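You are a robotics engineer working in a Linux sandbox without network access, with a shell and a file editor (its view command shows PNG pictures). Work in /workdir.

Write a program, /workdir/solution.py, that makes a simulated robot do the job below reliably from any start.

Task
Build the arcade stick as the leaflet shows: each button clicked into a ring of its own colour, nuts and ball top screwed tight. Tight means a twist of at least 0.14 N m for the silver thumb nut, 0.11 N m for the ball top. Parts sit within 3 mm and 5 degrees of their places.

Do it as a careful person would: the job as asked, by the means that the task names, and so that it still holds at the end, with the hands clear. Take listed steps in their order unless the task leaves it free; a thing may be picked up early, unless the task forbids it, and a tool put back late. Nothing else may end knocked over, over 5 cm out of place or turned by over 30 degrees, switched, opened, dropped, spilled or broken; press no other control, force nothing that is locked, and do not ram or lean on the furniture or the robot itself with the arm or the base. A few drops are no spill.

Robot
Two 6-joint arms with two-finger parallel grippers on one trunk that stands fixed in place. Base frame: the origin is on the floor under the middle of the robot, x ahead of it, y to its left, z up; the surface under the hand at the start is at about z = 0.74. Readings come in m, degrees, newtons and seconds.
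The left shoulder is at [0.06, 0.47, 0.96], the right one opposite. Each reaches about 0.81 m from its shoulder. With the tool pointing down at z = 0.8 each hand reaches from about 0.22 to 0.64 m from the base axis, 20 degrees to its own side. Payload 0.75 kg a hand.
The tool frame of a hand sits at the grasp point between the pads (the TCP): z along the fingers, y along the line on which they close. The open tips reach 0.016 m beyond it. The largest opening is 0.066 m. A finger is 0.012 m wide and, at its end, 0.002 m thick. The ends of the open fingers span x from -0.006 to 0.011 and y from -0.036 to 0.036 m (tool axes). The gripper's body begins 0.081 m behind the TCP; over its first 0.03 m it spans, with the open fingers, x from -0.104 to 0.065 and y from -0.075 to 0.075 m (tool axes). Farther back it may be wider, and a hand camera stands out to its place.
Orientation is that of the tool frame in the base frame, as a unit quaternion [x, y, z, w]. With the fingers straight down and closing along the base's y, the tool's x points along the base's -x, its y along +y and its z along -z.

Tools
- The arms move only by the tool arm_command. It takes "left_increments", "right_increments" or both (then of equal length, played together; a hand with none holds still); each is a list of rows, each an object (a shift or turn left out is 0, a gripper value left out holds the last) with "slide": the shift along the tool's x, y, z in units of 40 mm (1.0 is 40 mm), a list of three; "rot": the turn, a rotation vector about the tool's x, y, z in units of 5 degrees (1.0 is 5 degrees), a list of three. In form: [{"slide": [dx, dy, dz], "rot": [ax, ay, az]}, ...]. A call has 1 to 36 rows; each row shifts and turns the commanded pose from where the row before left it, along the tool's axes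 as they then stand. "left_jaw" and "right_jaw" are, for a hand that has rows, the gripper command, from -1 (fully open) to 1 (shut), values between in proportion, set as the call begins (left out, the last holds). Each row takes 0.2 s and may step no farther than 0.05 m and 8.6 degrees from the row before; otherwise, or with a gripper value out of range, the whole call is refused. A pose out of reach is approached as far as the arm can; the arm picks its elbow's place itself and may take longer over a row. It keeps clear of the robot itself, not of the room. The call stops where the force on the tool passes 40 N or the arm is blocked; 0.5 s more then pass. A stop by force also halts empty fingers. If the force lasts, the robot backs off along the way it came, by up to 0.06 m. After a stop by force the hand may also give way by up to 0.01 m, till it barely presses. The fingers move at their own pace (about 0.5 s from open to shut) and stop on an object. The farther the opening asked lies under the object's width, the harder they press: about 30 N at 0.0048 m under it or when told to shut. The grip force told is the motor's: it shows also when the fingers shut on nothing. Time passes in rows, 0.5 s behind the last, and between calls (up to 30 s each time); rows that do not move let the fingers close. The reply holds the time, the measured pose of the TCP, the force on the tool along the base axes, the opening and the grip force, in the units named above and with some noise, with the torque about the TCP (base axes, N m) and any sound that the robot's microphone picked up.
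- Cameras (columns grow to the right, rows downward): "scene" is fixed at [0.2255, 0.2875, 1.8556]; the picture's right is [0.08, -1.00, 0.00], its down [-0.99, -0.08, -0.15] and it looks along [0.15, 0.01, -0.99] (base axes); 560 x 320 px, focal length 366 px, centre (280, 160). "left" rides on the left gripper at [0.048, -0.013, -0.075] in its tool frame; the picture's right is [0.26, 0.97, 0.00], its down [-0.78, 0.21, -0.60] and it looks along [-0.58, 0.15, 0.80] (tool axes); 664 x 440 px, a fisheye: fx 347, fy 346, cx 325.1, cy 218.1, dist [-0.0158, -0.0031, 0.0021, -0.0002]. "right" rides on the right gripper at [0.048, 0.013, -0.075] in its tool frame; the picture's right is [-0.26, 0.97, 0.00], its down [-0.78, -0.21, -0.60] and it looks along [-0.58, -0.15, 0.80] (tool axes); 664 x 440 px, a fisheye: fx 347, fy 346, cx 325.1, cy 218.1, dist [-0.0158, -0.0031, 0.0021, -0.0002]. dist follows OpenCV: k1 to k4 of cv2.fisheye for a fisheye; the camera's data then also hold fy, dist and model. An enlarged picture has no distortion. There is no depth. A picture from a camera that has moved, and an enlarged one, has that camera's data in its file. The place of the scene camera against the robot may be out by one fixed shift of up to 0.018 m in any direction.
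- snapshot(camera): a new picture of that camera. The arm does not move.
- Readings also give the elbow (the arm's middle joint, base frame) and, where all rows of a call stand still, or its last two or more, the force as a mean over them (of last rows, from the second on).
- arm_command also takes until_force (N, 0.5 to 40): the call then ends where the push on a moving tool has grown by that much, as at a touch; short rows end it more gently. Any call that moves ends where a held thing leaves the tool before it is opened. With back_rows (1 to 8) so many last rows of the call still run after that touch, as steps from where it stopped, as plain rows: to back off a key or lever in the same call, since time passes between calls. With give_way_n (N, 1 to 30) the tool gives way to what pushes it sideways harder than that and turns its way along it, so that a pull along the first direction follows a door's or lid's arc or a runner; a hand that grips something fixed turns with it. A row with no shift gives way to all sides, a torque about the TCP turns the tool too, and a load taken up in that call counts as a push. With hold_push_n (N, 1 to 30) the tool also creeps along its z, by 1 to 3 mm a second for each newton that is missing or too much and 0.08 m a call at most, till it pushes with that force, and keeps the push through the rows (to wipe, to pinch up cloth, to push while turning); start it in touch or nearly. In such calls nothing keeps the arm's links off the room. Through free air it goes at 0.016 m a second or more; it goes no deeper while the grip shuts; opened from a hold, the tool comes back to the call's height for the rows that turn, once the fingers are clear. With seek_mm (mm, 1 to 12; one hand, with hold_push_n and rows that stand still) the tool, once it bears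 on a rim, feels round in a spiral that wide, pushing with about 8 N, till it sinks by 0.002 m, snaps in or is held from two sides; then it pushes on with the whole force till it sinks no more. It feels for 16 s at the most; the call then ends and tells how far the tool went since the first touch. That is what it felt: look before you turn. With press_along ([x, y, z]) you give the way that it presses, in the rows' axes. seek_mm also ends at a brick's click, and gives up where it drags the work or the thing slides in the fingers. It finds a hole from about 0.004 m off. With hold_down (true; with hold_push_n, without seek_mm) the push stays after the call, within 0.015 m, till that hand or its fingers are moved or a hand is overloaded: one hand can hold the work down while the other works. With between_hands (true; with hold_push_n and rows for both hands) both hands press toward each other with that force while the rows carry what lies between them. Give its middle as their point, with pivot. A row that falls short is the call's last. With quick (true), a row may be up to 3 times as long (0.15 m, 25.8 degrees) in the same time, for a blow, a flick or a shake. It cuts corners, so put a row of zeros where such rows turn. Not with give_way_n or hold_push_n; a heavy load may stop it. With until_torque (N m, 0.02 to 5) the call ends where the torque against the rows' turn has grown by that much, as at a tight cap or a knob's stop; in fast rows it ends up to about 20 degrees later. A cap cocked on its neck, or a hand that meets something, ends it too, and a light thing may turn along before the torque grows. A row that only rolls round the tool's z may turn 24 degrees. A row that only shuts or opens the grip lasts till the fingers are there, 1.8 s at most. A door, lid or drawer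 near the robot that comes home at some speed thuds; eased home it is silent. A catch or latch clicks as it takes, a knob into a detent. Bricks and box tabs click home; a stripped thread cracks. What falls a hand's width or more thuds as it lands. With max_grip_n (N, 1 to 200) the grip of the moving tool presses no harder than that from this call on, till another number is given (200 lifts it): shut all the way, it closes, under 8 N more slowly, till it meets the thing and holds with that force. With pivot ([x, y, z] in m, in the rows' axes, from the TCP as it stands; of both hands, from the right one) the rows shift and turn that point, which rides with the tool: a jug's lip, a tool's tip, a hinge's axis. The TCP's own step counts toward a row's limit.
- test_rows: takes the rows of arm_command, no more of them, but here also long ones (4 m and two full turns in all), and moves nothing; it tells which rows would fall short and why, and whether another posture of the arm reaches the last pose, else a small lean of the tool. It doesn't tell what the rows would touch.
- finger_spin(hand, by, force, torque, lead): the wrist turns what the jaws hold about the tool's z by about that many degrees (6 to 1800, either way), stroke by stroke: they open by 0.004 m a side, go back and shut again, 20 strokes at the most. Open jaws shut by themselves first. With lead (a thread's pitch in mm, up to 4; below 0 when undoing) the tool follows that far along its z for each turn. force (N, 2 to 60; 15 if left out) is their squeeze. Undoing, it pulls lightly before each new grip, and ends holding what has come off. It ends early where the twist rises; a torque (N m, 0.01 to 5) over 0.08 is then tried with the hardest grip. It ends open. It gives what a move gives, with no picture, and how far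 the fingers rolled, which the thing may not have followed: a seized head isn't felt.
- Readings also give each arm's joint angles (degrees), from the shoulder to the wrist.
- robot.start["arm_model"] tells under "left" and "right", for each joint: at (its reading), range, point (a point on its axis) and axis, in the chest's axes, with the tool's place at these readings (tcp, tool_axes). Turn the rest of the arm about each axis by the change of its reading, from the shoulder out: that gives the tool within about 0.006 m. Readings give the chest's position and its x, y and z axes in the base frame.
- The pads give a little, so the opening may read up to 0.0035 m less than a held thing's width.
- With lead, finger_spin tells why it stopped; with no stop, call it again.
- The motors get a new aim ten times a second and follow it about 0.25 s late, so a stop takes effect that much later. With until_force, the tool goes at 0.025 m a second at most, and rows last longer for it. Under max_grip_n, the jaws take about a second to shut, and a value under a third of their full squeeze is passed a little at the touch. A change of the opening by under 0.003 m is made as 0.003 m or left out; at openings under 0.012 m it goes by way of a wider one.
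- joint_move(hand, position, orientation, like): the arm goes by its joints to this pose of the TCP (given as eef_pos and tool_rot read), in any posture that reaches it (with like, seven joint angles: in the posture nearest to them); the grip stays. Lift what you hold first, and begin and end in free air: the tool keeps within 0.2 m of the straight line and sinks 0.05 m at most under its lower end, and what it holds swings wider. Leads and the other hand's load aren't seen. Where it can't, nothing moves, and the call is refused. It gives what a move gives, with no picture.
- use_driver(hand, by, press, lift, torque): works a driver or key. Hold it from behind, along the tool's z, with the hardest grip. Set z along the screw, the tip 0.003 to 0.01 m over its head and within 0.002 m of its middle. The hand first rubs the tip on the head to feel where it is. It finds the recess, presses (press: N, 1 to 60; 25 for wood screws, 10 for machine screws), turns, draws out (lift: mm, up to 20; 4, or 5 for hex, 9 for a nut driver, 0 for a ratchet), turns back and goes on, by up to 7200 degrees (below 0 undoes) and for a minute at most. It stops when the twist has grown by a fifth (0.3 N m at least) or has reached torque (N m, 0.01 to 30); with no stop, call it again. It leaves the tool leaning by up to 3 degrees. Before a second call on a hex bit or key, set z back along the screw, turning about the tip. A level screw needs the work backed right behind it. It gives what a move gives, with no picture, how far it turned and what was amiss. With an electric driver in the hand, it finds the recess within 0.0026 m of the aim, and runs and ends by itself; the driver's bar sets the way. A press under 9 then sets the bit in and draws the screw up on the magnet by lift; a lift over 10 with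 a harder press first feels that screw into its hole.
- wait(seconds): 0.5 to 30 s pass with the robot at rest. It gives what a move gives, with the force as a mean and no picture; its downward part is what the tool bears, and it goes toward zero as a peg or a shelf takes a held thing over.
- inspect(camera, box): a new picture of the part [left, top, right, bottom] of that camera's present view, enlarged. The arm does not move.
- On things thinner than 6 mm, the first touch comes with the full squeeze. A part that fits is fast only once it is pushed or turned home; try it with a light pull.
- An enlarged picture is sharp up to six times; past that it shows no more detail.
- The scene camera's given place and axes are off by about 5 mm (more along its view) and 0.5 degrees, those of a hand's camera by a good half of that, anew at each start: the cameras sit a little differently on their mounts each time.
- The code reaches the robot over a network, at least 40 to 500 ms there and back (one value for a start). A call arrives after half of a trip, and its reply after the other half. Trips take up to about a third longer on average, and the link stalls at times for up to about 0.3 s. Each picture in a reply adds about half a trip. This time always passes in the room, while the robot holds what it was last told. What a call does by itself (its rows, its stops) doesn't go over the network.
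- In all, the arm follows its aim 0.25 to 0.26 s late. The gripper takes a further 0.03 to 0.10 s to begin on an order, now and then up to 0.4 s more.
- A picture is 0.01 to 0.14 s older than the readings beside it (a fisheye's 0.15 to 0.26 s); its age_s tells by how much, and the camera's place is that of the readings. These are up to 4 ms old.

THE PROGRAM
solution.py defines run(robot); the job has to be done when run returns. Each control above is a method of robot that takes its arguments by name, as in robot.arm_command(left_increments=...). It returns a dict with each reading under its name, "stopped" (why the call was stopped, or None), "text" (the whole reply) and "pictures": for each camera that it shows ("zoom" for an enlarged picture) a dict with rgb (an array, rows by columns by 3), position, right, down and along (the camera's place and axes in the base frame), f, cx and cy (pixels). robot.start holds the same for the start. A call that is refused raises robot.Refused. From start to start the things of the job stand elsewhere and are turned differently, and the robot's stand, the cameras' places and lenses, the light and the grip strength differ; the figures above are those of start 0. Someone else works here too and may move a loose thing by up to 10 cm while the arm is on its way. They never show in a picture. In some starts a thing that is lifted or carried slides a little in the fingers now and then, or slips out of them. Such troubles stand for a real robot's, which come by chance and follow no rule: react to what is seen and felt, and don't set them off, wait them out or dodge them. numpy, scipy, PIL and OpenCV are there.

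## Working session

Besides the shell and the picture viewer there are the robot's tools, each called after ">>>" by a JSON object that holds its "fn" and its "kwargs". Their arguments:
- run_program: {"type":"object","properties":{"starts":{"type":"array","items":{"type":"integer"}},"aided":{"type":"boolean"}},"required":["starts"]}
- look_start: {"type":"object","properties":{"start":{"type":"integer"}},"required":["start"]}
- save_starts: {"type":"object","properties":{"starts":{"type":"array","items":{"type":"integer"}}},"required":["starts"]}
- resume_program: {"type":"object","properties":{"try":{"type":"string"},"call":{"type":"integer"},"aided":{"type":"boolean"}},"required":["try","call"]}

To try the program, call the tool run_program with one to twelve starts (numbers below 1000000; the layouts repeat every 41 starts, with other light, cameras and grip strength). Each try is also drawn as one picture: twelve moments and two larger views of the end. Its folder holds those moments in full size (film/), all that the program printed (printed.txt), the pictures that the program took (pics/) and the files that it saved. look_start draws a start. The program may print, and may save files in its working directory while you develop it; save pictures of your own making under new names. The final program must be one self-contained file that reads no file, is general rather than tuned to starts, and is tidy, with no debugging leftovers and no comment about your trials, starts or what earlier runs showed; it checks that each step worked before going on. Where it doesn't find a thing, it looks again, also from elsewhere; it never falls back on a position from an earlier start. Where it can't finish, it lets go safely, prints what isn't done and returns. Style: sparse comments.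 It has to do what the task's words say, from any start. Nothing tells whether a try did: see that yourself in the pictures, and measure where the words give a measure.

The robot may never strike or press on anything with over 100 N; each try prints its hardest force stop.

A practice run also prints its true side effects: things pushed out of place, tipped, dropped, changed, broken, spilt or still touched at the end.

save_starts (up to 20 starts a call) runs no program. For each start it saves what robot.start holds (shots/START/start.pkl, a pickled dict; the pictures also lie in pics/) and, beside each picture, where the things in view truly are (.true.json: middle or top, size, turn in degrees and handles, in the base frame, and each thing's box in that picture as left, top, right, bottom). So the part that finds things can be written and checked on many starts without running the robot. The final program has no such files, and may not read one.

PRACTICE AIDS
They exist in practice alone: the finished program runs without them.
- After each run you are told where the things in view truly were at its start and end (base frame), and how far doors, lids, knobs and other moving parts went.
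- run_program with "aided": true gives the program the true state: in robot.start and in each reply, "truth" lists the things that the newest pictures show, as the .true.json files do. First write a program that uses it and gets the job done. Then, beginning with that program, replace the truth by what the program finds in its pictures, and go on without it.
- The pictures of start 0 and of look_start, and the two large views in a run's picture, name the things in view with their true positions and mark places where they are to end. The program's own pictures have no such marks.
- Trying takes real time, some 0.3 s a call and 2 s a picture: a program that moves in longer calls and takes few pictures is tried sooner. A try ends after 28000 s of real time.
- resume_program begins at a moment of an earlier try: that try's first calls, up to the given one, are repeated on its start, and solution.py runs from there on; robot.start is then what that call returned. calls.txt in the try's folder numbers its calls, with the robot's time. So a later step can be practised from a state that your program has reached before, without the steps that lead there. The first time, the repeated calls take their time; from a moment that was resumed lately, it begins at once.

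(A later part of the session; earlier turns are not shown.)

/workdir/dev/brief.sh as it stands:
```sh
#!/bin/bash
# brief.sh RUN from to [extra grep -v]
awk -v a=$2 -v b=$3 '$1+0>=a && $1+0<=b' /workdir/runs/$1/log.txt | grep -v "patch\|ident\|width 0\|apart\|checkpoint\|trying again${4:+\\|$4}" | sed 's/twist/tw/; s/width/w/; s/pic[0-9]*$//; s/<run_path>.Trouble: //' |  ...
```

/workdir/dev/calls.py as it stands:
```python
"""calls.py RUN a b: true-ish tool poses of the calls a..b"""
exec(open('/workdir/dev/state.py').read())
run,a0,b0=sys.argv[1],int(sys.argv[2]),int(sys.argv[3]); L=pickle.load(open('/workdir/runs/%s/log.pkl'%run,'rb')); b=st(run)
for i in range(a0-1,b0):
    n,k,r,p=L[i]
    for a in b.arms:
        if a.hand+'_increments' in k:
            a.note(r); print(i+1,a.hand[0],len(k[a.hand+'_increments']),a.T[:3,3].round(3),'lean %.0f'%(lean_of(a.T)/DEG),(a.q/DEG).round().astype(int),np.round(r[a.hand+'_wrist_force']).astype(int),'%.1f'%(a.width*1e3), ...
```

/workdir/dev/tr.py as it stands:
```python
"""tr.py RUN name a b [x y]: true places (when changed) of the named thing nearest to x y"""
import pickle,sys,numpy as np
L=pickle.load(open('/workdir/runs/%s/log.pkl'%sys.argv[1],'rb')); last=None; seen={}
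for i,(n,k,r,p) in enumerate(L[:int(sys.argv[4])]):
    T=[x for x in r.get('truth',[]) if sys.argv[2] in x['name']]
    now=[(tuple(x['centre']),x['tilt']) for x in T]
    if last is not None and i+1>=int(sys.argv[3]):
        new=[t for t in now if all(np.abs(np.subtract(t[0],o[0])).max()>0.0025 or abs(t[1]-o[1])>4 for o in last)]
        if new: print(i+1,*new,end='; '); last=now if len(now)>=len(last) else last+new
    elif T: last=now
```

>>> {"fn": "run_program", "kwargs": {"starts": [20,21,22,23,24,25,26,27,28,29,30,14], "aided": true}}

```text
start 20: the program ran to its end; ended at 2781 s after 1617 calls; force stops 1, the hardest at 41 N; side effects: none; picture: runs/031_start20/film.png
truly, at the start (base frame, m): steel weight middle [0.546, 0.23, 0.756], turned -128.0 degrees; encoder board middle [0.566, 0.405, 0.755], turned 147.0 degrees; lever unit middle [0.476, 0.437, 0.794], turned -5.0 degrees; button panel middle [0.355, 0.428, 0.772], turned -90.0 degrees; dust washer middle [0.52, -0.072, 0.761], turned 90.0 degrees; shaft sleeve middle [0.47, -0.272, 0.762], turned -1.0 degrees; silver thumb nut middle [0.508, -0.311, 0.755], turned 21.0 degrees; silver thumb nut middle [0.446, -0.086, 0.755], turned -24.0 degrees; silver thumb nut middle [0.349, -0.199, 0.755], turned -108.0 degrees; silver thumb nut middle [0.378, -0.269, 0.755], turned 45.0 degrees; red arcade button middle [0.365, -0.127, 0.763], turned 90.0 degrees; red arcade button middle [0.278, -0.217, 0.763], turned -41.0 degrees; yellow arcade button middle [0.447, -0.038, 0.763], turned -3.0 degrees; yellow arcade button middle [0.481, -0.218, 0.763], turned 89.0 degrees; green arcade button middle [0.276, -0.278, 0.763], turned 147.0 degrees; green arcade button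 middle [0.387, -0.049, 0.763], turned -157.0 degrees
truly, at the end (base frame, m): lever unit middle [0.359, 0.209, 0.8], turned -82.0 degrees; button panel middle [0.37, 0.132, 0.802], turned -82.0 degrees; dust washer middle [0.274, -0.025, 0.749], turned 119.0 degrees; shaft sleeve middle [0.469, -0.272, 0.762], turned -1.0 degrees; silver thumb nut middle [0.42, 0.257, 0.811], turned 108.0 degrees; silver thumb nut middle [0.289, 0.238, 0.811], turned -13.0 degrees; silver thumb nut middle [0.452, 0.027, 0.811], turned 119.0 degrees; silver thumb nut middle [0.321, 0.008, 0.811], turned -16.0 degrees; red arcade button middle [0.383, 0.15, 0.799], turned 143.0 degrees; red arcade button middle [0.341, 0.144, 0.799], turned 10.0 degrees; yellow arcade button middle [0.398, 0.114, 0.799], turned -26.0 degrees; yellow arcade button middle [0.356, 0.108, 0.799], turned 158.0 degrees; green arcade button middle [0.362, 0.07, 0.799], turned -175.0 degrees; green arcade button middle [0.403, 0.076, 0.799], turned -146.0 degrees; blue arcade button middle [0.403, 0.038, 0.799], turned 86.0 degrees; blue arcade button middle [0.361, 0.032, 0.799], turned 52.0 degrees
done 16/19 ['the held thing left the tool; the commanded pose is now the measured one', "something is in the fingers' way at the washer", "something is in the fingers' way at the washer", "something is in the fingers' way at the washer", "something is in the fingers' way at the washer", "something is in the fingers' way at the washer"]
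real 6158 s, sim 2781 s

start 21: the program ran to its end; ended at 1723 s after 1209 calls; force stops 0; side effects: none; picture: runs/031_start21/film.png
truly, at the start (base frame, m): steel weight middle [0.592, 0.106, 0.756], turned 169.0 degrees; encoder board middle [0.627, 0.329, 0.755], turned 27.0 degrees; lever unit middle [0.541, 0.433, 0.794], turned -162.0 degrees; button panel middle [0.405, 0.478, 0.772], turned -90.0 degrees; dust washer middle [0.57, -0.022, 0.761], turned 90.0 degrees; shaft sleeve middle [0.526, -0.242, 0.762], turned 37.0 degrees; silver thumb nut middle [0.477, -0.001, 0.755], turned 170.0 degrees; silver thumb nut middle [0.485, -0.077, 0.755], turned 90.0 degrees; silver thumb nut middle [0.583, -0.142, 0.755], turned 92.0 degrees; silver thumb nut middle [0.584, -0.223, 0.755], turned -24.0 degrees; red arcade button middle [0.415, -0.077, 0.763], turned 90.0 degrees; red arcade button middle [0.345, -0.142, 0.763], turned 90.0 degrees; yellow arcade button middle [0.424, -0.005, 0.763], turned -76.0 degrees; yellow arcade button middle [0.407, -0.216, 0.763], turned -29.0 degrees; green arcade button middle [0.345, -0.207, 0.763], turned 90.0 degrees; green arcade button middle [0.296, 0.139, 0.763], turned -4.0 degrees
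truly, at the end (base frame, m): steel weight middle [0.409, 0.137, 0.762], turned 90.0 degrees; encoder board middle [0.475, 0.138, 0.765], turned -89.0 degrees; lever unit middle [0.441, 0.255, 0.8], turned 90.0 degrees; button panel middle [0.442, 0.177, 0.802], turned -89.0 degrees; dust washer middle [0.57, -0.022, 0.761], turned 90.0 degrees; shaft sleeve middle [0.526, -0.242, 0.762], turned 37.0 degrees; silver thumb nut middle [0.374, 0.293, 0.811], turned -148.0 degrees; silver thumb nut middle [0.376, 0.061, 0.811], turned 112.0 degrees; silver thumb nut middle [0.506, 0.294, 0.811], turned 160.0 degrees; silver thumb nut middle [0.508, 0.062, 0.811], turned 15.0 degrees; red arcade button middle [0.401, 0.027, 0.766], turned 135.0 degrees; red arcade button middle [0.457, 0.193, 0.799], turned 141.0 degrees; yellow arcade button middle [0.424, -0.005, 0.763], turned -76.0 degrees; yellow arcade button middle [0.408, -0.216, 0.763], turned -29.0 degrees; green arcade button middle [0.345, -0.207, 0.763], turned 90.0 degrees; green arcade button middle [0.276, 0.139, 0.756], turned -32.0 degrees
done 9/19 ['the nut is not where it was', 'the held thing left the tool; the commanded pose is now the measured one', 'the button is not where it was', 'the button is not where it was', 'the button is not where it was', 'the button is not where it was']
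real 3471 s, sim 1722 s

start 22: the program ran to its end; ended at 2043 s after 1514 calls; force stops 0; side effects: none; picture: runs/031_start22/film.png
truly, at the start (base frame, m): steel weight middle [0.602, 0.199, 0.756], turned 165.0 degrees; encoder board middle [0.62, 0.306, 0.755], turned -98.0 degrees; lever unit middle [0.537, 0.475, 0.794], turned -49.0 degrees; button panel middle [0.405, 0.378, 0.772], turned -90.0 degrees; dust washer middle [0.57, -0.122, 0.761], turned 90.0 degrees; shaft sleeve middle [0.492, -0.229, 0.762], turned 150.0 degrees; silver thumb nut middle [0.469, -0.371, 0.749], turned -172.0 degrees; silver thumb nut middle [0.485, -0.177, 0.755], turned 90.0 degrees; silver thumb nut middle [0.456, -0.225, 0.755], turned -79.0 degrees; silver thumb nut middle [0.499, -0.294, 0.755], turned 142.0 degrees; red arcade button middle [0.582, -0.176, 0.763], turned -99.0 degrees; red arcade button middle [0.579, -0.242, 0.763], turned 31.0 degrees; yellow arcade button middle [0.307, -0.09, 0.763], turned 23.0 degrees; yellow arcade button middle [0.398, -0.325, 0.763], turned 149.0 degrees; green arcade button middle [0.345, -0.307, 0.763], turned 90.0 degrees; green arcade button middle [0.486, -0.09, 0.763], turned 146.0 degrees
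truly, at the end (base frame, m): button panel middle [0.441, 0.077, 0.802], turned -90.0 degrees; dust washer middle [0.44, 0.155, 0.805], turned 127.0 degrees; shaft sleeve middle [0.441, 0.156, 0.821], turned -178.0 degrees; silver thumb nut middle [0.507, -0.038, 0.811], turned -53.0 degrees; silver thumb nut middle [0.374, 0.193, 0.811], turned 87.0 degrees; silver thumb nut middle [0.506, 0.194, 0.811], turned -36.0 degrees; silver thumb nut middle [0.375, -0.039, 0.811], turned 179.0 degrees; red arcade button middle [0.456, 0.093, 0.799], turned -85.0 degrees; red arcade button middle [0.414, 0.093, 0.799], turned 90.0 degrees; yellow arcade button middle [0.466, 0.055, 0.799], turned 40.0 degrees; yellow arcade button middle [0.424, 0.055, 0.799], turned -149.0 degrees; green arcade button middle [0.424, 0.017, 0.799], turned 74.0 degrees; green arcade button middle [0.466, 0.017, 0.799], turned 146.0 degrees; blue arcade button middle [0.418, -0.021, 0.799], turned 76.0 degrees; blue arcade button middle [0.46, -0.021, 0.799], turned 60.0 degrees; ball top middle [0.44, 0.156, 0.854], turned 10.0 degrees
done 19/19 ['the nut is not where it was']
real 4219 s, sim 2043 s

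start 23: the program ran to its end; ended at 4196 s after 2702 calls; force stops 0; side effects: none; picture: runs/031_start23/film.png
truly, at the start (base frame, m): steel weight middle [0.607, 0.176, 0.756], turned -159.0 degrees; encoder board middle [0.525, 0.283, 0.755], turned 124.0 degrees; lever unit middle [0.587, 0.399, 0.794], turned -97.0 degrees; button panel middle [0.405, 0.378, 0.772], turned -90.0 degrees; dust washer middle [0.57, -0.122, 0.761], turned 90.0 degrees; shaft sleeve middle [0.458, -0.245, 0.762], turned -174.0 degrees; silver thumb nut middle [0.499, -0.12, 0.755], turned -45.0 degrees; silver thumb nut middle [0.523, -0.173, 0.755], turned -5.0 degrees; silver thumb nut middle [0.519, -0.231, 0.755], turned -23.0 degrees; silver thumb nut middle [0.521, -0.299, 0.755], turned 117.0 degrees; red arcade button middle [0.47, -0.171, 0.763], turned 100.0 degrees; red arcade button middle [0.303, -0.295, 0.763], turned -19.0 degrees; yellow arcade button middle [0.301, -0.028, 0.763], turned 25.0 degrees; yellow arcade button middle [0.593, -0.266, 0.763], turned -58.0 degrees; green arcade button middle [0.357, -0.317, 0.763], turned 76.0 degrees; green arcade button middle [0.438, -0.099, 0.763], turned -67.0 degrees
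truly, at the end (base frame, m): lever unit middle [0.441, 0.154, 0.8], turned 180.0 degrees; button panel middle [0.442, 0.075, 0.802], turned -90.0 degrees; dust washer middle [0.442, 0.153, 0.835], turned 123.0 degrees; shaft sleeve middle [0.458, -0.245, 0.762], turned -174.0 degrees; silver thumb nut middle [0.375, 0.192, 0.811], turned -23.0 degrees; silver thumb nut middle [0.507, 0.192, 0.811], turned 29.0 degrees; silver thumb nut middle [0.375, -0.04, 0.811], turned 6.0 degrees; silver thumb nut middle [0.507, -0.04, 0.811], turned 125.0 degrees; red arcade button middle [0.457, 0.091, 0.799], turned 151.0 degrees; red arcade button middle [0.415, 0.091, 0.799], turned 24.0 degrees; yellow arcade button middle [0.467, 0.053, 0.799], turned 71.0 degrees; yellow arcade button middle [0.425, 0.053, 0.799], turned 8.0 degrees; green arcade button middle [0.425, 0.015, 0.799], turned 60.0 degrees; green arcade button middle [0.467, 0.015, 0.799], turned -67.0 degrees; blue arcade button middle [0.419, -0.023, 0.799], turned 83.0 degrees; blue arcade button middle [0.461, -0.023, 0.799], turned 60.0 degrees
done 16/19 ['the button is not where it was', 'the held thing left the tool; the commanded pose is now the measured one', 'the washer does not show in its place', 'no washer was found', 'no washer was found', 'no washer was found']
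~~^^^^^^^^^^^^^^^^^^^^^^^^^^^^^^^^^^^^^^^^^^^^^^^^^^^^^^^^^^^^^^^^^^
  File "solution.py", line 2327, in call
    if len(s.log)==s.budget: s.budget=-1; raise TimeoutError('dev call budget')
                                          ^^^^^^^^^^^^^^^^^^^^^^^^^^^^^^^^^^^^^
TimeoutError: dev call budget

real 6429 s, sim 4196 s

start 24: the program ran to its end; ended at 1946 s after 1564 calls; force stops 0; side effects: none; picture: runs/031_start24/film.png
truly, at the start (base frame, m): steel weight middle [0.594, 0.142, 0.756], turned -162.0 degrees; encoder board middle [0.618, 0.349, 0.755], turned 3.0 degrees; lever unit middle [0.579, 0.457, 0.794], turned -116.0 degrees; button panel middle [0.405, 0.378, 0.772], turned -90.0 degrees; dust washer middle [0.57, -0.122, 0.761], turned 90.0 degrees; shaft sleeve middle [0.426, -0.346, 0.762], turned 125.0 degrees; silver thumb nut middle [0.335, -0.112, 0.755], turned -97.0 degrees; silver thumb nut middle [0.503, -0.182, 0.755], turned -39.0 degrees; silver thumb nut middle [0.353, -0.351, 0.755], turned -103.0 degrees; silver thumb nut middle [0.474, -0.35, 0.755], turned 77.0 degrees; red arcade button middle [0.415, -0.177, 0.763], turned 90.0 degrees; red arcade button middle [0.345, -0.242, 0.763], turned 90.0 degrees; yellow arcade button middle [0.325, 0.157, 0.763], turned -18.0 degrees; yellow arcade button middle [0.528, -0.235, 0.763], turned -70.0 degrees; green arcade button middle [0.345, -0.307, 0.763], turned 90.0 degrees; green arcade button middle [0.571, -0.385, 0.756], turned 3.0 degrees
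truly, at the end (base frame, m): button panel middle [0.44, 0.075, 0.802], turned -90.0 degrees; dust washer middle [0.441, 0.153, 0.805], turned 88.0 degrees; shaft sleeve middle [0.441, 0.153, 0.821], turned -175.0 degrees; silver thumb nut middle [0.375, 0.192, 0.811], turned -93.0 degrees; silver thumb nut middle [0.506, 0.191, 0.811], turned 11.0 degrees; silver thumb nut middle [0.373, -0.04, 0.811], turned -111.0 degrees; silver thumb nut middle [0.505, -0.041, 0.811], turned 150.0 degrees; red arcade button middle [0.456, 0.091, 0.799], turned 124.0 degrees; red arcade button middle [0.414, 0.091, 0.799], turned 135.0 degrees; yellow arcade button middle [0.465, 0.052, 0.799], turned -51.0 degrees; yellow arcade button middle [0.423, 0.053, 0.799], turned -27.0 degrees; green arcade button middle [0.465, 0.014, 0.799], turned 48.0 degrees; green arcade button middle [0.423, 0.015, 0.799], turned -140.0 degrees; blue arcade button middle [0.417, -0.023, 0.799], turned -75.0 degrees; blue arcade button middle [0.459, -0.023, 0.799], turned 33.0 degrees; ball top middle [0.44, 0.154, 0.854], turned 43.0 degrees
done 19/19 ['the weight is not on its seat', 'the weight slipped out', 'the weight slipped out', 'the fingers missed the weight']
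real 4104 s, sim 1946 s

start 25: the program ran to its end; ended at 2109 s after 1510 calls; force stops 0; side effects: none; picture: runs/031_start25/film.png
truly, at the start (base frame, m): steel weight middle [0.59, 0.121, 0.756], turned -40.0 degrees; encoder board middle [0.72, 0.299, 0.747], turned 28.0 degrees; lever unit middle [0.563, 0.482, 0.794], turned -105.0 degrees; button panel middle [0.405, 0.378, 0.772], turned -90.0 degrees; dust washer middle [0.57, -0.122, 0.761], turned 90.0 degrees; shaft sleeve middle [0.526, -0.2, 0.762], turned -94.0 degrees; silver thumb nut middle [0.467, -0.083, 0.755], turned -176.0 degrees; silver thumb nut middle [0.472, -0.134, 0.755], turned 106.0 degrees; silver thumb nut middle [0.509, -0.259, 0.755], turned 105.0 degrees; silver thumb nut middle [0.419, -0.35, 0.755], turned 82.0 degrees; red arcade button middle [0.415, -0.177, 0.763], turned 90.0 degrees; red arcade button middle [0.345, -0.242, 0.763], turned 90.0 degrees; yellow arcade button middle [0.311, -0.086, 0.763], turned 97.0 degrees; yellow arcade button middle [0.47, -0.211, 0.763], turned -16.0 degrees; green arcade button middle [0.491, -0.345, 0.763], turned 77.0 degrees; green arcade button middle [0.392, -0.09, 0.763], turned -106.0 degrees
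truly, at the end (base frame, m): button panel middle [0.437, 0.077, 0.802], turned -91.0 degrees; dust washer middle [0.438, 0.155, 0.805], turned 151.0 degrees; shaft sleeve middle [0.438, 0.155, 0.821], turned -24.0 degrees; silver thumb nut middle [0.373, 0.194, 0.811], turned 142.0 degrees; silver thumb nut middle [0.505, 0.192, 0.811], turned 141.0 degrees; silver thumb nut middle [0.37, -0.038, 0.811], turned 125.0 degrees; silver thumb nut middle [0.502, -0.04, 0.811], turned 150.0 degrees; red arcade button middle [0.453, 0.093, 0.799], turned 119.0 degrees; red arcade button middle [0.411, 0.094, 0.799], turned 134.0 degrees; yellow arcade button middle [0.42, 0.056, 0.799], turned 126.0 degrees; yellow arcade button middle [0.462, 0.055, 0.799], turned 13.0 degrees; green arcade button middle [0.42, 0.018, 0.799], turned 91.0 degrees; green arcade button middle [0.462, 0.017, 0.799], turned -120.0 degrees; blue arcade button middle [0.413, -0.02, 0.799], turned -172.0 degrees; blue arcade button middle [0.455, -0.021, 0.799], turned 75.0 degrees; ball top middle [0.439, 0.155, 0.854], turned 56.0 degrees
done 19/19 ['the button is not where it was']
real 4337 s, sim 2109 s

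start 26: the program ran to its end; ended at 2062 s after 1504 calls; force stops 0; side effects: none; picture: runs/031_start26/film.png
truly, at the start (base frame, m): steel weight middle [0.601, 0.128, 0.756], turned 85.0 degrees; encoder board middle [0.631, 0.314, 0.754], turned -60.0 degrees; lever unit middle [0.543, 0.567, 0.794], turned 18.0 degrees; button panel middle [0.405, 0.478, 0.772], turned -90.0 degrees; dust washer middle [0.57, -0.022, 0.761], turned 90.0 degrees; shaft sleeve middle [0.566, -0.083, 0.762], turned -158.0 degrees; silver thumb nut middle [0.352, 0.008, 0.755], turned 125.0 degrees; silver thumb nut middle [0.37, -0.073, 0.755], turned 17.0 degrees; silver thumb nut middle [0.533, -0.124, 0.755], turned 155.0 degrees; silver thumb nut middle [0.582, -0.148, 0.755], turned 18.0 degrees; red arcade button middle [0.415, -0.077, 0.763], turned 90.0 degrees; red arcade button middle [0.436, -0.132, 0.763], turned 29.0 degrees; yellow arcade button middle [0.3, 0.113, 0.763], turned 72.0 degrees; yellow arcade button middle [0.415, -0.207, 0.763], turned 90.0 degrees; green arcade button middle [0.366, -0.153, 0.763], turned 133.0 degrees; green arcade button middle [0.298, -0.064, 0.763], turned -69.0 degrees
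truly, at the end (base frame, m): button panel middle [0.442, 0.177, 0.802], turned -90.0 degrees; dust washer middle [0.441, 0.255, 0.805], turned 132.0 degrees; shaft sleeve middle [0.441, 0.255, 0.821], turned -109.0 degrees; silver thumb nut middle [0.375, 0.293, 0.811], turned -179.0 degrees; silver thumb nut middle [0.507, 0.294, 0.811], turned 69.0 degrees; silver thumb nut middle [0.376, 0.061, 0.811], turned -176.0 degrees; silver thumb nut middle [0.508, 0.062, 0.811], turned 43.0 degrees; red arcade button middle [0.457, 0.193, 0.799], turned 135.0 degrees; red arcade button middle [0.415, 0.192, 0.799], turned 60.0 degrees; yellow arcade button middle [0.468, 0.155, 0.799], turned 89.0 degrees; yellow arcade button middle [0.426, 0.154, 0.799], turned 136.0 degrees; green arcade button middle [0.426, 0.116, 0.799], turned 164.0 degrees; green arcade button middle [0.468, 0.117, 0.799], turned -126.0 degrees; blue arcade button middle [0.42, 0.078, 0.799], turned 49.0 degrees; blue arcade button middle [0.462, 0.079, 0.799], turned 42.0 degrees; ball top middle [0.441, 0.255, 0.854], turned -36.0 degrees
done 19/19 []
real 4494 s, sim 2062 s

start 27: the program ran to its end; ended at 2039 s after 1495 calls; force stops 0; side effects: none; picture: runs/031_start27/film.png
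truly, at the start (base frame, m): steel weight middle [0.564, 0.184, 0.756], turned 102.0 degrees; encoder board middle [0.742, 0.337, 0.747], turned 152.0 degrees; lever unit middle [0.551, 0.408, 0.794], turned -125.0 degrees; button panel middle [0.405, 0.378, 0.772], turned -90.0 degrees; dust washer middle [0.57, -0.122, 0.761], turned 90.0 degrees; shaft sleeve middle [0.541, -0.215, 0.762], turned 107.0 degrees; silver thumb nut middle [0.472, -0.087, 0.755], turned 18.0 degrees; silver thumb nut middle [0.467, -0.155, 0.755], turned -17.0 degrees; silver thumb nut middle [0.547, -0.322, 0.755], turned 59.0 degrees; silver thumb nut middle [0.459, -0.322, 0.755], turned 68.0 degrees; red arcade button middle [0.415, -0.177, 0.763], turned 90.0 degrees; red arcade button middle [0.345, -0.242, 0.763], turned 90.0 degrees; yellow arcade button middle [0.313, -0.043, 0.763], turned 92.0 degrees; yellow arcade button middle [0.562, -0.268, 0.763], turned -78.0 degrees; green arcade button middle [0.403, -0.254, 0.763], turned -119.0 degrees; green arcade button middle [0.301, 0.094, 0.763], turned -23.0 degrees
truly, at the end (base frame, m): button panel middle [0.441, 0.074, 0.802], turned -91.0 degrees; dust washer middle [0.442, 0.153, 0.805], turned 51.0 degrees; shaft sleeve middle [0.442, 0.153, 0.821], turned -110.0 degrees; silver thumb nut middle [0.376, 0.192, 0.811], turned -53.0 degrees; silver thumb nut middle [0.508, 0.191, 0.811], turned -28.0 degrees; silver thumb nut middle [0.505, -0.041, 0.811], turned 96.0 degrees; silver thumb nut middle [0.373, -0.04, 0.811], turned 105.0 degrees; red arcade button middle [0.456, 0.09, 0.799], turned 135.0 degrees; red arcade button middle [0.414, 0.091, 0.799], turned 122.0 degrees; yellow arcade button middle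 [0.466, 0.052, 0.799], turned 90.0 degrees; yellow arcade button middle [0.424, 0.052, 0.799], turned -19.0 degrees; green arcade button middle [0.424, 0.014, 0.799], turned -134.0 degrees; green arcade button middle [0.466, 0.014, 0.799], turned 5.0 degrees; blue arcade button middle [0.459, -0.024, 0.799], turned -86.0 degrees; blue arcade button middle [0.417, -0.023, 0.799], turned 39.0 degrees; ball top middle [0.442, 0.153, 0.854], turned 78.0 degrees
done 19/19 ['the sleeve is not where it was']
real 4382 s, sim 2039 s

start 28: the program ran to its end; ended at 1970 s after 1567 calls; force stops 0; side effects: none; picture: runs/031_start28/film.png
truly, at the start (base frame, m): steel weight middle [0.605, 0.12, 0.756], turned 135.0 degrees; encoder board middle [0.538, 0.281, 0.755], turned -169.0 degrees; lever unit middle [0.578, 0.375, 0.794], turned -159.0 degrees; button panel middle [0.405, 0.378, 0.772], turned -90.0 degrees; dust washer middle [0.57, -0.122, 0.761], turned 90.0 degrees; shaft sleeve middle [0.583, -0.189, 0.762], turned 120.0 degrees; silver thumb nut middle [0.417, -0.118, 0.755], turned -22.0 degrees; silver thumb nut middle [0.545, -0.359, 0.755], turned 158.0 degrees; silver thumb nut middle [0.544, -0.252, 0.755], turned -52.0 degrees; silver thumb nut middle [0.486, -0.242, 0.755], turned -158.0 degrees; red arcade button middle [0.471, -0.151, 0.763], turned -2.0 degrees; red arcade button middle [0.305, -0.238, 0.763], turned -160.0 degrees; yellow arcade button middle [0.331, -0.099, 0.763], turned -134.0 degrees; yellow arcade button middle [0.481, -0.35, 0.763], turned 103.0 degrees; green arcade button middle [0.345, -0.321, 0.763], turned -74.0 degrees; green arcade button middle [0.307, 0.165, 0.763], turned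 -75.0 degrees
truly, at the end (base frame, m): button panel middle [0.44, 0.078, 0.802], turned -90.0 degrees; dust washer middle [0.44, 0.156, 0.805], turned 119.0 degrees; shaft sleeve middle [0.44, 0.156, 0.821], turned 108.0 degrees; silver thumb nut middle [0.374, 0.193, 0.811], turned -33.0 degrees; silver thumb nut middle [0.506, -0.038, 0.811], turned -167.0 degrees; silver thumb nut middle [0.374, -0.039, 0.811], turned -30.0 degrees; silver thumb nut middle [0.506, 0.194, 0.811], turned -108.0 degrees; red arcade button middle [0.455, 0.094, 0.799], turned 28.0 degrees; red arcade button middle [0.413, 0.094, 0.799], turned -131.0 degrees; yellow arcade button middle [0.465, 0.056, 0.799], turned -135.0 degrees; yellow arcade button middle [0.423, 0.056, 0.799], turned 159.0 degrees; green arcade button middle [0.423, 0.018, 0.799], turned -88.0 degrees; green arcade button middle [0.465, 0.018, 0.799], turned -56.0 degrees; blue arcade button middle [0.417, -0.02, 0.799], turned 105.0 degrees; blue arcade button middle [0.459, -0.02, 0.799], turned -33.0 degrees; ball top middle [0.44, 0.156, 0.854], turned 140.0 degrees
done 19/19 []
real 4318 s, sim 1970 s

start 29: the program ran to its end; ended at 1932 s after 1512 calls; force stops 0; side effects: none; picture: runs/031_start29/film.png
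truly, at the start (base frame, m): steel weight middle [0.605, 0.272, 0.756], turned 96.0 degrees; encoder board middle [0.75, 0.495, 0.747], turned 61.0 degrees; lever unit middle [0.586, 0.483, 0.794], turned 89.0 degrees; button panel middle [0.405, 0.528, 0.772], turned -90.0 degrees; dust washer middle [0.57, 0.028, 0.761], turned 90.0 degrees; shaft sleeve middle [0.37, -0.177, 0.762], turned 104.0 degrees; silver thumb nut middle [0.448, 0.029, 0.755], turned -131.0 degrees; silver thumb nut middle [0.484, -0.204, 0.755], turned 120.0 degrees; silver thumb nut middle [0.458, -0.041, 0.755], turned 120.0 degrees; silver thumb nut middle [0.305, -0.092, 0.755], turned -82.0 degrees; red arcade button middle [0.404, -0.027, 0.763], turned -33.0 degrees; red arcade button middle [0.555, -0.201, 0.763], turned 109.0 degrees; yellow arcade button middle [0.345, 0.038, 0.763], turned 90.0 degrees; yellow arcade button middle [0.43, -0.141, 0.763], turned -18.0 degrees; green arcade button middle [0.355, -0.097, 0.763], turned 82.0 degrees; green arcade button middle [0.299, 0.096, 0.763], turned -25.0 degrees
truly, at the end (base frame, m): button panel middle [0.443, 0.226, 0.802], turned -90.0 degrees; dust washer middle [0.441, 0.305, 0.805], turned 51.0 degrees; shaft sleeve middle [0.441, 0.305, 0.821], turned 151.0 degrees; silver thumb nut middle [0.375, 0.343, 0.811], turned -111.0 degrees; silver thumb nut middle [0.508, 0.111, 0.811], turned 124.0 degrees; silver thumb nut middle [0.507, 0.343, 0.811], turned 136.0 degrees; silver thumb nut middle [0.376, 0.111, 0.811], turned -89.0 degrees; red arcade button middle [0.457, 0.242, 0.799], turned -4.0 degrees; red arcade button middle [0.415, 0.242, 0.799], turned 170.0 degrees; yellow arcade button middle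 [0.468, 0.204, 0.799], turned 106.0 degrees; yellow arcade button middle [0.426, 0.204, 0.799], turned 13.0 degrees; green arcade button middle [0.426, 0.166, 0.799], turned 124.0 degrees; green arcade button middle [0.468, 0.166, 0.799], turned -24.0 degrees; blue arcade button middle [0.42, 0.128, 0.799], turned -63.0 degrees; blue arcade button middle [0.462, 0.128, 0.799], turned 15.0 degrees; ball top middle [0.441, 0.305, 0.854], turned 101.0 degrees
done 19/19 ['the held thing left the tool; the commanded pose is now the measured one', 'the nut is not where it was']
real 4150 s, sim 1932 s

start 30: the program ran to its end; ended at 1904 s after 1516 calls; force stops 0; side effects: none; picture: runs/031_start30/film.png
truly, at the start (base frame, m): steel weight middle [0.596, 0.148, 0.756], turned -152.0 degrees; encoder board middle [0.619, 0.233, 0.755], turned 8.0 degrees; lever unit middle [0.587, 0.572, 0.794], turned -34.0 degrees; button panel middle [0.405, 0.478, 0.772], turned -90.0 degrees; dust washer middle [0.57, -0.022, 0.761], turned 90.0 degrees; shaft sleeve middle [0.534, -0.15, 0.762], turned 43.0 degrees; silver thumb nut middle [0.356, -0.014, 0.755], turned 72.0 degrees; silver thumb nut middle [0.485, -0.077, 0.755], turned 90.0 degrees; silver thumb nut middle [0.49, -0.181, 0.755], turned -133.0 degrees; silver thumb nut middle [0.524, -0.225, 0.755], turned -39.0 degrees; red arcade button middle [0.466, -0.028, 0.763], turned 147.0 degrees; red arcade button middle [0.302, -0.158, 0.763], turned -180.0 degrees; yellow arcade button middle [0.314, 0.055, 0.763], turned 75.0 degrees; yellow arcade button middle [0.431, -0.246, 0.763], turned 10.0 degrees; green arcade button middle [0.359, -0.178, 0.763], turned -104.0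 degrees; green arcade button middle [0.415, -0.012, 0.763], turned 90.0 degrees
truly, at the end (base frame, m): button panel middle [0.443, 0.176, 0.802], turned -89.0 degrees; dust washer middle [0.441, 0.255, 0.805], turned 172.0 degrees; shaft sleeve middle [0.441, 0.255, 0.821], turned 153.0 degrees; silver thumb nut middle [0.375, 0.292, 0.811], turned 97.0 degrees; silver thumb nut middle [0.507, 0.293, 0.811], turned 138.0 degrees; silver thumb nut middle [0.377, 0.06, 0.811], turned -110.0 degrees; silver thumb nut middle [0.509, 0.061, 0.811], turned 16.0 degrees; red arcade button middle [0.457, 0.192, 0.799], turned 180.0 degrees; red arcade button middle [0.415, 0.192, 0.799], turned -150.0 degrees; yellow arcade button middle [0.468, 0.154, 0.799], turned 58.0 degrees; yellow arcade button middle [0.426, 0.154, 0.799], turned 54.0 degrees; green arcade button middle [0.426, 0.116, 0.799], turned 15.0 degrees; green arcade button middle [0.468, 0.116, 0.799], turned 120.0 degrees; blue arcade button middle [0.42, 0.078, 0.799], turned -72.0 degrees; blue arcade button middle [0.462, 0.078, 0.799], turned 91.0 degrees; ball top middle [0.441, 0.254, 0.854], turned 40.0 degrees
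done 19/19 []
real 4136 s, sim 1904 s

start 14: the program ran to its end; ended at 2307 s after 1596 calls; force stops 0; side effects: none; picture: runs/031_start14/film.png
truly, at the start (base frame, m): steel weight middle [0.591, 0.187, 0.756], turned -118.0 degrees; encoder board middle [0.654, 0.359, 0.752], turned 13.0 degrees; lever unit middle [0.548, 0.382, 0.794], turned -162.0 degrees; button panel middle [0.405, 0.378, 0.772], turned -90.0 degrees; dust washer middle [0.57, -0.122, 0.761], turned 90.0 degrees; shaft sleeve middle [0.594, -0.191, 0.762], turned -107.0 degrees; silver thumb nut middle [0.283, -0.332, 0.75], turned 97.0 degrees; silver thumb nut middle [0.512, -0.142, 0.755], turned -146.0 degrees; silver thumb nut middle [0.55, -0.205, 0.755], turned -29.0 degrees; silver thumb nut middle [0.479, -0.229, 0.755], turned -52.0 degrees; red arcade button middle [0.415, -0.177, 0.763], turned 90.0 degrees; red arcade button middle [0.319, -0.254, 0.763], turned 117.0 degrees; yellow arcade button middle [0.445, -0.105, 0.763], turned -177.0 degrees; yellow arcade button middle [0.435, -0.327, 0.763], turned 132.0 degrees; green arcade button middle [0.345, -0.307, 0.763], turned 90.0 degrees; green arcade button middle [0.311, 0.055, 0.763], turned 81.0 degrees
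truly, at the end (base frame, m): button panel middle [0.437, 0.071, 0.802], turned -94.0 degrees; dust washer middle [0.441, 0.15, 0.805], turned 75.0 degrees; shaft sleeve middle [0.441, 0.15, 0.821], turned -16.0 degrees; silver thumb nut middle [0.494, -0.048, 0.811], turned 168.0 degrees; silver thumb nut middle [0.377, 0.192, 0.811], turned -126.0 degrees; silver thumb nut middle [0.509, 0.184, 0.811], turned 18.0 degrees; silver thumb nut middle [0.363, -0.039, 0.811], turned -36.0 degrees; red arcade button middle [0.453, 0.086, 0.799], turned 25.0 degrees; red arcade button middle [0.411, 0.089, 0.799], turned 33.0 degrees; yellow arcade button middle [0.46, 0.048, 0.799], turned 119.0 degrees; yellow arcade button middle [0.418, 0.051, 0.799], turned 80.0 degrees; green arcade button middle [0.416, 0.013, 0.799], turned 38.0 degrees; green arcade button middle [0.458, 0.01, 0.799], turned 91.0 degrees; blue arcade button middle [0.408, -0.025, 0.799], turned -157.0 degrees; blue arcade button middle [0.449, -0.028, 0.799], turned -35.0 degrees; ball top middle [0.441, 0.15, 0.854], turned 151.0 degrees
done 19/19 []
real 4862 s, sim 2306 s
```

```bash
cd /workdir; for s in 20 21 23 24 29; do echo == $s; grep "TROUBLE\|GIVE\|left the tool;.*}" runs/031_start$s/log.txt | sed 's/<run_path>.Trouble: //' | cut -c1-110 | head -14; done
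```

```text
== 20
 682 1186s    > arm_command {'stopped': 'stopped in row 11 (right hand): the held thing left the tool; the com
 682 1186s TROUBLE the right arm was stopped on its way: stopped in row 11 (right hand): the held thing left t
1486 2554s TROUBLE something is in the fingers' way at the washer
1501 2580s TROUBLE something is in the fingers' way at the washer
1519 2610s TROUBLE something is in the fingers' way at the washer
1537 2641s TROUBLE something is in the fingers' way at the washer
1555 2671s TROUBLE something is in the fingers' way at the washer
1569 2695s TROUBLE something is in the fingers' way at the washer
1584 2725s TROUBLE something is in the fingers' way at the washer
1609 2767s TROUBLE something is in the fingers' way at the washer
1615 2777s GIVE UP too many tries for the washer at (0, 78) mm in the case
== 21
 402  586s TROUBLE the nut is not where it was
 883 1243s    > arm_command {'stopped': 'stopped in row 14 (right hand): the held thing left the tool; the com
 883 1243s TROUBLE the right arm was stopped on its way: stopped in row 14 (right hand): the held thing left t
1024 1458s TROUBLE the button is not where it was
1035 1471s TROUBLE the button is not where it was
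1046 1485s TROUBLE the button is not where it was
1057 1498s TROUBLE the button is not where it was
1076 1524s TROUBLE the fingers missed the button
1093 1547s TROUBLE the fingers missed the button
1102 1557s TROUBLE the button is not where it was
1201 1712s TROUBLE the fingers missed the button
1207 1720s GIVE UP too many tries for the button at (-27, 16) mm in the case
== 23
 921 1298s TROUBLE the button is not where it was
1237 1720s    > arm_command {'stopped': 'stopped in row 9 (right hand): the held thing left the tool; the comm
1237 1720s TROUBLE the right arm was stopped on its way: stopped in row 9 (right hand): the held thing left th
1353 1872s TROUBLE the washer does not show in its place
1566 2223s TROUBLE no washer was found
1760 2556s TROUBLE no washer was found
1957 2905s TROUBLE no washer was found
2144 3245s TROUBLE no washer was found
2351 3587s TROUBLE no washer was found
2536 3911s TROUBLE no washer was found
== 24
 172  244s TROUBLE the weight is not on its seat
 193  269s    > arm_command {'stopped': 'stopped in row 6 (left hand): the held thing left the tool; the comma
 194  269s TROUBLE the weight slipped out
 213  293s    > arm_command {'stopped': 'stopped in row 6 (left hand): the held thing left the tool; the comma
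 214  293s TROUBLE the weight slipped out
 237  324s TROUBLE the fingers missed the weight
== 29
 110  169s    > arm_command {'stopped': 'stopped in row 11 (left hand): the held thing left the tool; the comm
 110  169s TROUBLE the left arm was stopped on its way: stopped in row 11 (left hand): the held thing left the
 585  772s TROUBLE the nut is not where it was
```

```bash
cd /workdir; for s in 20 21 22 23 24 25 26 27 28 29 30 14; do echo -n "$s: $(stat -c %y runs/031_start$s/solution.py | cut -c12-16)-$(stat -c %y runs/031_start$s/log.txt | cut -c12-16)/$(ls -tr runs/031_start$s/state*.pkl | head -1 | xargs stat -c %y | cut -c12-16); "; done; echo; echo == 20; dev/brief.sh 031_start20 1440 1505 "track\|^ *[0-9]* *[0-9]*s grip" | cut -c1-130 | head -14; python3 dev/calls.py 031_start20 1476 1487 | cut -c1-110; echo == 23;  dev/brief.sh 031_start23 1325 1356 "track" | cut -c1-130 | head -14; python3 dev/tr.py 031_start23 washer 1335 1400 | cut -c1-500; echo;  echo == 21; dev/brief.sh 031_start21 872 1100 "track\|survey" | cut -c1-130 | head -24
```

```text
20: 04:57-06:40/05:06; 21: 04:58-05:56/05:05; 22: 04:58-06:08/05:04; 23: 04:58-06:45/05:05; 24: 04:57-06:06/05:03; 25: 04:58-06:10/05:04; 26: 04:58-06:13/05:04; 27: 04:58-06:11/05:05; 28: 04:57-06:09/05:05; 29: 04:58-06:07/05:03; 30: 04:58-06:07/05:02; 14: 04:57-06:18/05:04; 
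== 20
    5 sinks -> [ 1.2  1.1 -2.6 -0.2 -0.2 -0.3] 9.2
1450  measure button 0.68/205 [ 0.1 -0.2 0.1 -0.3 0.4 -0. ]
1453  > arm_command {'heard': 'snap'}
1453  press 16 19.8 [-0.9 -0.4 0.9 -0.1 -0.2 0.2]
1455  ===== the washer at (0, 78) mm in the case
1455  route washer right [ 0. -10. 0.] [ 0.522 -0.072 0.755] [ 0.276 -0.026 0.743] relay 49 10.85
1457  measure washer 0.70/279 [-1.5 -0.7 0.9 0.2 0.1 -0.1]
1461  grasp [-0.7 -0.4 -1.2 0.1 -0.1 -0.1] opening 0.052 lift 0.8
1476  route washer left [0. 0. 0.] [ 0.276 -0.024 0.743] [0.36 0.21 0.805] 6.016
1479  measure washer 0.72/278 [-0.9 -4.7 2.6 -0.3 0.1 -0. ]
1486  grasp [ 1.6 -2.1 5.2 -0.9 -0.4 -0.5] opening 0.052 lift 25.2
1486  TROUBLE something is in the fingers' way at the washer
1492  route washer left [0. 0. 0.] [ 0.275 -0.029 0.746] [0.361 0.21 0.805] 0.09368
1494  measure washer 0.76/278 [ 1.3 5.7 -0.1 -0.3 -0. 0. ]
1476 r 3 [ 0.275 -0.03   0.786] lean 10 [ 65  35  93  -3  42 -11] [ 1  2 -1] 65.9 
1477 r 14 [ 0.272 -0.378  1.   ] lean 0 [ 26 -23 124  -5  79  19] [1 1 0] 65.9 
1478 l 17 [ 0.27  -0.031  0.788] lean 0 [ 67  50  64   1  65 -42] [0 0 0] 65.9 
1481 l 2 [ 0.278 -0.029  0.78 ] lean 1 [ 66  51  64   1  64 -36] [-1  4  0] 52.0 
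1482 l 2 [ 0.274 -0.031  0.77 ] lean 0 [ 67  52  64   1  63 -35] [-2  3  1] 52.0 
1483 l 1 [ 0.275 -0.032  0.767] lean 0 [ 67  52  63   1  64 -36] [-4  9 10] 52.6 
1484 l 1 [ 0.275 -0.033  0.767] lean 0 [ 67  53  62   1  64 -35] [-4 12 16] 51.5 
1485 l 1 [ 0.276 -0.033  0.767] lean 0 [ 67  53  62   1  64 -35] [-3  8 15] 51.5 
1486 l 6 [ 0.276 -0.033  0.767] lean 1 [ 67  52  64   1  62 -36] [-2  7 25] 52.8 
1487 l 1 [ 0.276 -0.033  0.768] lean 1 [ 67  52  64   1  62 -36] [-4  8  8] 52.5 
== 23
1329  grasp [-0.2 0.6 0.8 0.1 -0.1 -0.8] opening 0.052 lift 13.5
1336  grip washer 0.52/229 [ 0.5 -0.3 -0.4 -0.6 -0.5 -0. ]
1338  grip washer 0.60/229 [ 0.1 -0. -0.3 0.2 0. -0. ]
1339  grip washer 0.60/229 [ 0. -0. -0. 0. -0. -0.]
1340  grip washer 0.60/229 [ 0. -0. -0. 0.1 -0. -0. ]
1341  tap [-0. -0.] [-0.1157 0.7955]
    7 sinks -> [ 2.3 -1.5 21.6 -0.7 -0.7 -0. ] 11.3
1353  measure washer 0.03/250 [ 3.7 -0.5 0.7 -0. -0. -0. ]
1353  TROUBLE the washer does not show in its place
1335 ((0.265, 0.03, 0.768), 4); 1337 ((0.441, 0.152, 0.858), 1); 1342 ((0.441, 0.154, 0.848), 2); 1344 ((0.442, 0.152, 0.843), 0); 1345 ((0.442, 0.152, 0.839), 0); 1346 ((0.443, 0.153, 0.837), 19); 1347 ((0.442, 0.153, 0.835), 29); 

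== 21
874  measure button 0.69/252 [ 1.2 1. 1.7 0.3 -0.2 0.1]
879  grasp [-0.1 -0.1 0.7 0.2 0.1 0.1] opening 0.045 lift 1.4
882  grip button 0.59/226 [ 0.3 0.1 -0.8 -0.5 1.9 -0. ]
883  > arm_command {'stopped': 'stopped in row 14 (right hand): the held thing left the tool; the commanded pose is
883  TROUBLE the right arm was stopped on its way: stopped in row 14 (right hand): the held thing left the tool; th
890  route button right [0. 0. 0.] [ 0.341 -0.137 0.744] [0.344 0.003 0.747] relay 49 3.016
893  measure button 0.69/252 [ 0.6 -2.3 2.1 0.1 -0.1 0.1]
897  grasp [ 0. -0.2 0.3 0.1 -0.1 0.2] opening 0.045 lift 0.7
900  grip button 0.53/226 [ 0.1 0.1 -0.5 0.1 1.5 -0. ]
902  grip button 0.48/227 [-0.1 -0.1 0.1 -0.2 0.2 -0. ]
908  route button left [0. 0. 0.] [0.344 0.003 0.747] [0.451 0.196 0.79 ] 4.235e-06
911  measure button 0.67/249 [-0.1 -1. -1.3 -0.3 -0.3 0. ]
924  grasp [-2.2 -1.2 0.7 0.2 -0.4 -0. ] opening 0.045 lift 8.4
927  grip button 0.50/238 [-0.7 0.7 -1.3 0.6 2.6 0.1]
929  grip button 0.55/233 [-0. 0. -1.5 0.2 1.1 0. ]
930  grip button 0.54/234 [ 0. -0. -0.1 0. 0. 0. ]
932  grip button 0.52/230 [-0.1 0.1 0.3 0.2 0.3 0. ]
933  tap [-0. -0.] [-0.5541 0.8763]
    7 sinks -> [ 0.8 -0.9 -4.1 -0.3 -0.  -0.3] 4.7
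945  measure button 0.71/206 [0. 0.1 0.6 0.1 0.6 0. ]
949  > arm_command {'heard': 'snap'}
949  press 16 18.5 [-0.7 1.3 0.7 0.1 -0. 0.1]
951  ===== the button at (-27, 16) mm in the case
1021  route button left [0. 0. 0.] [0.406 0.194 0.806] [0.409 0.195 0.79 ] 0.02033
```

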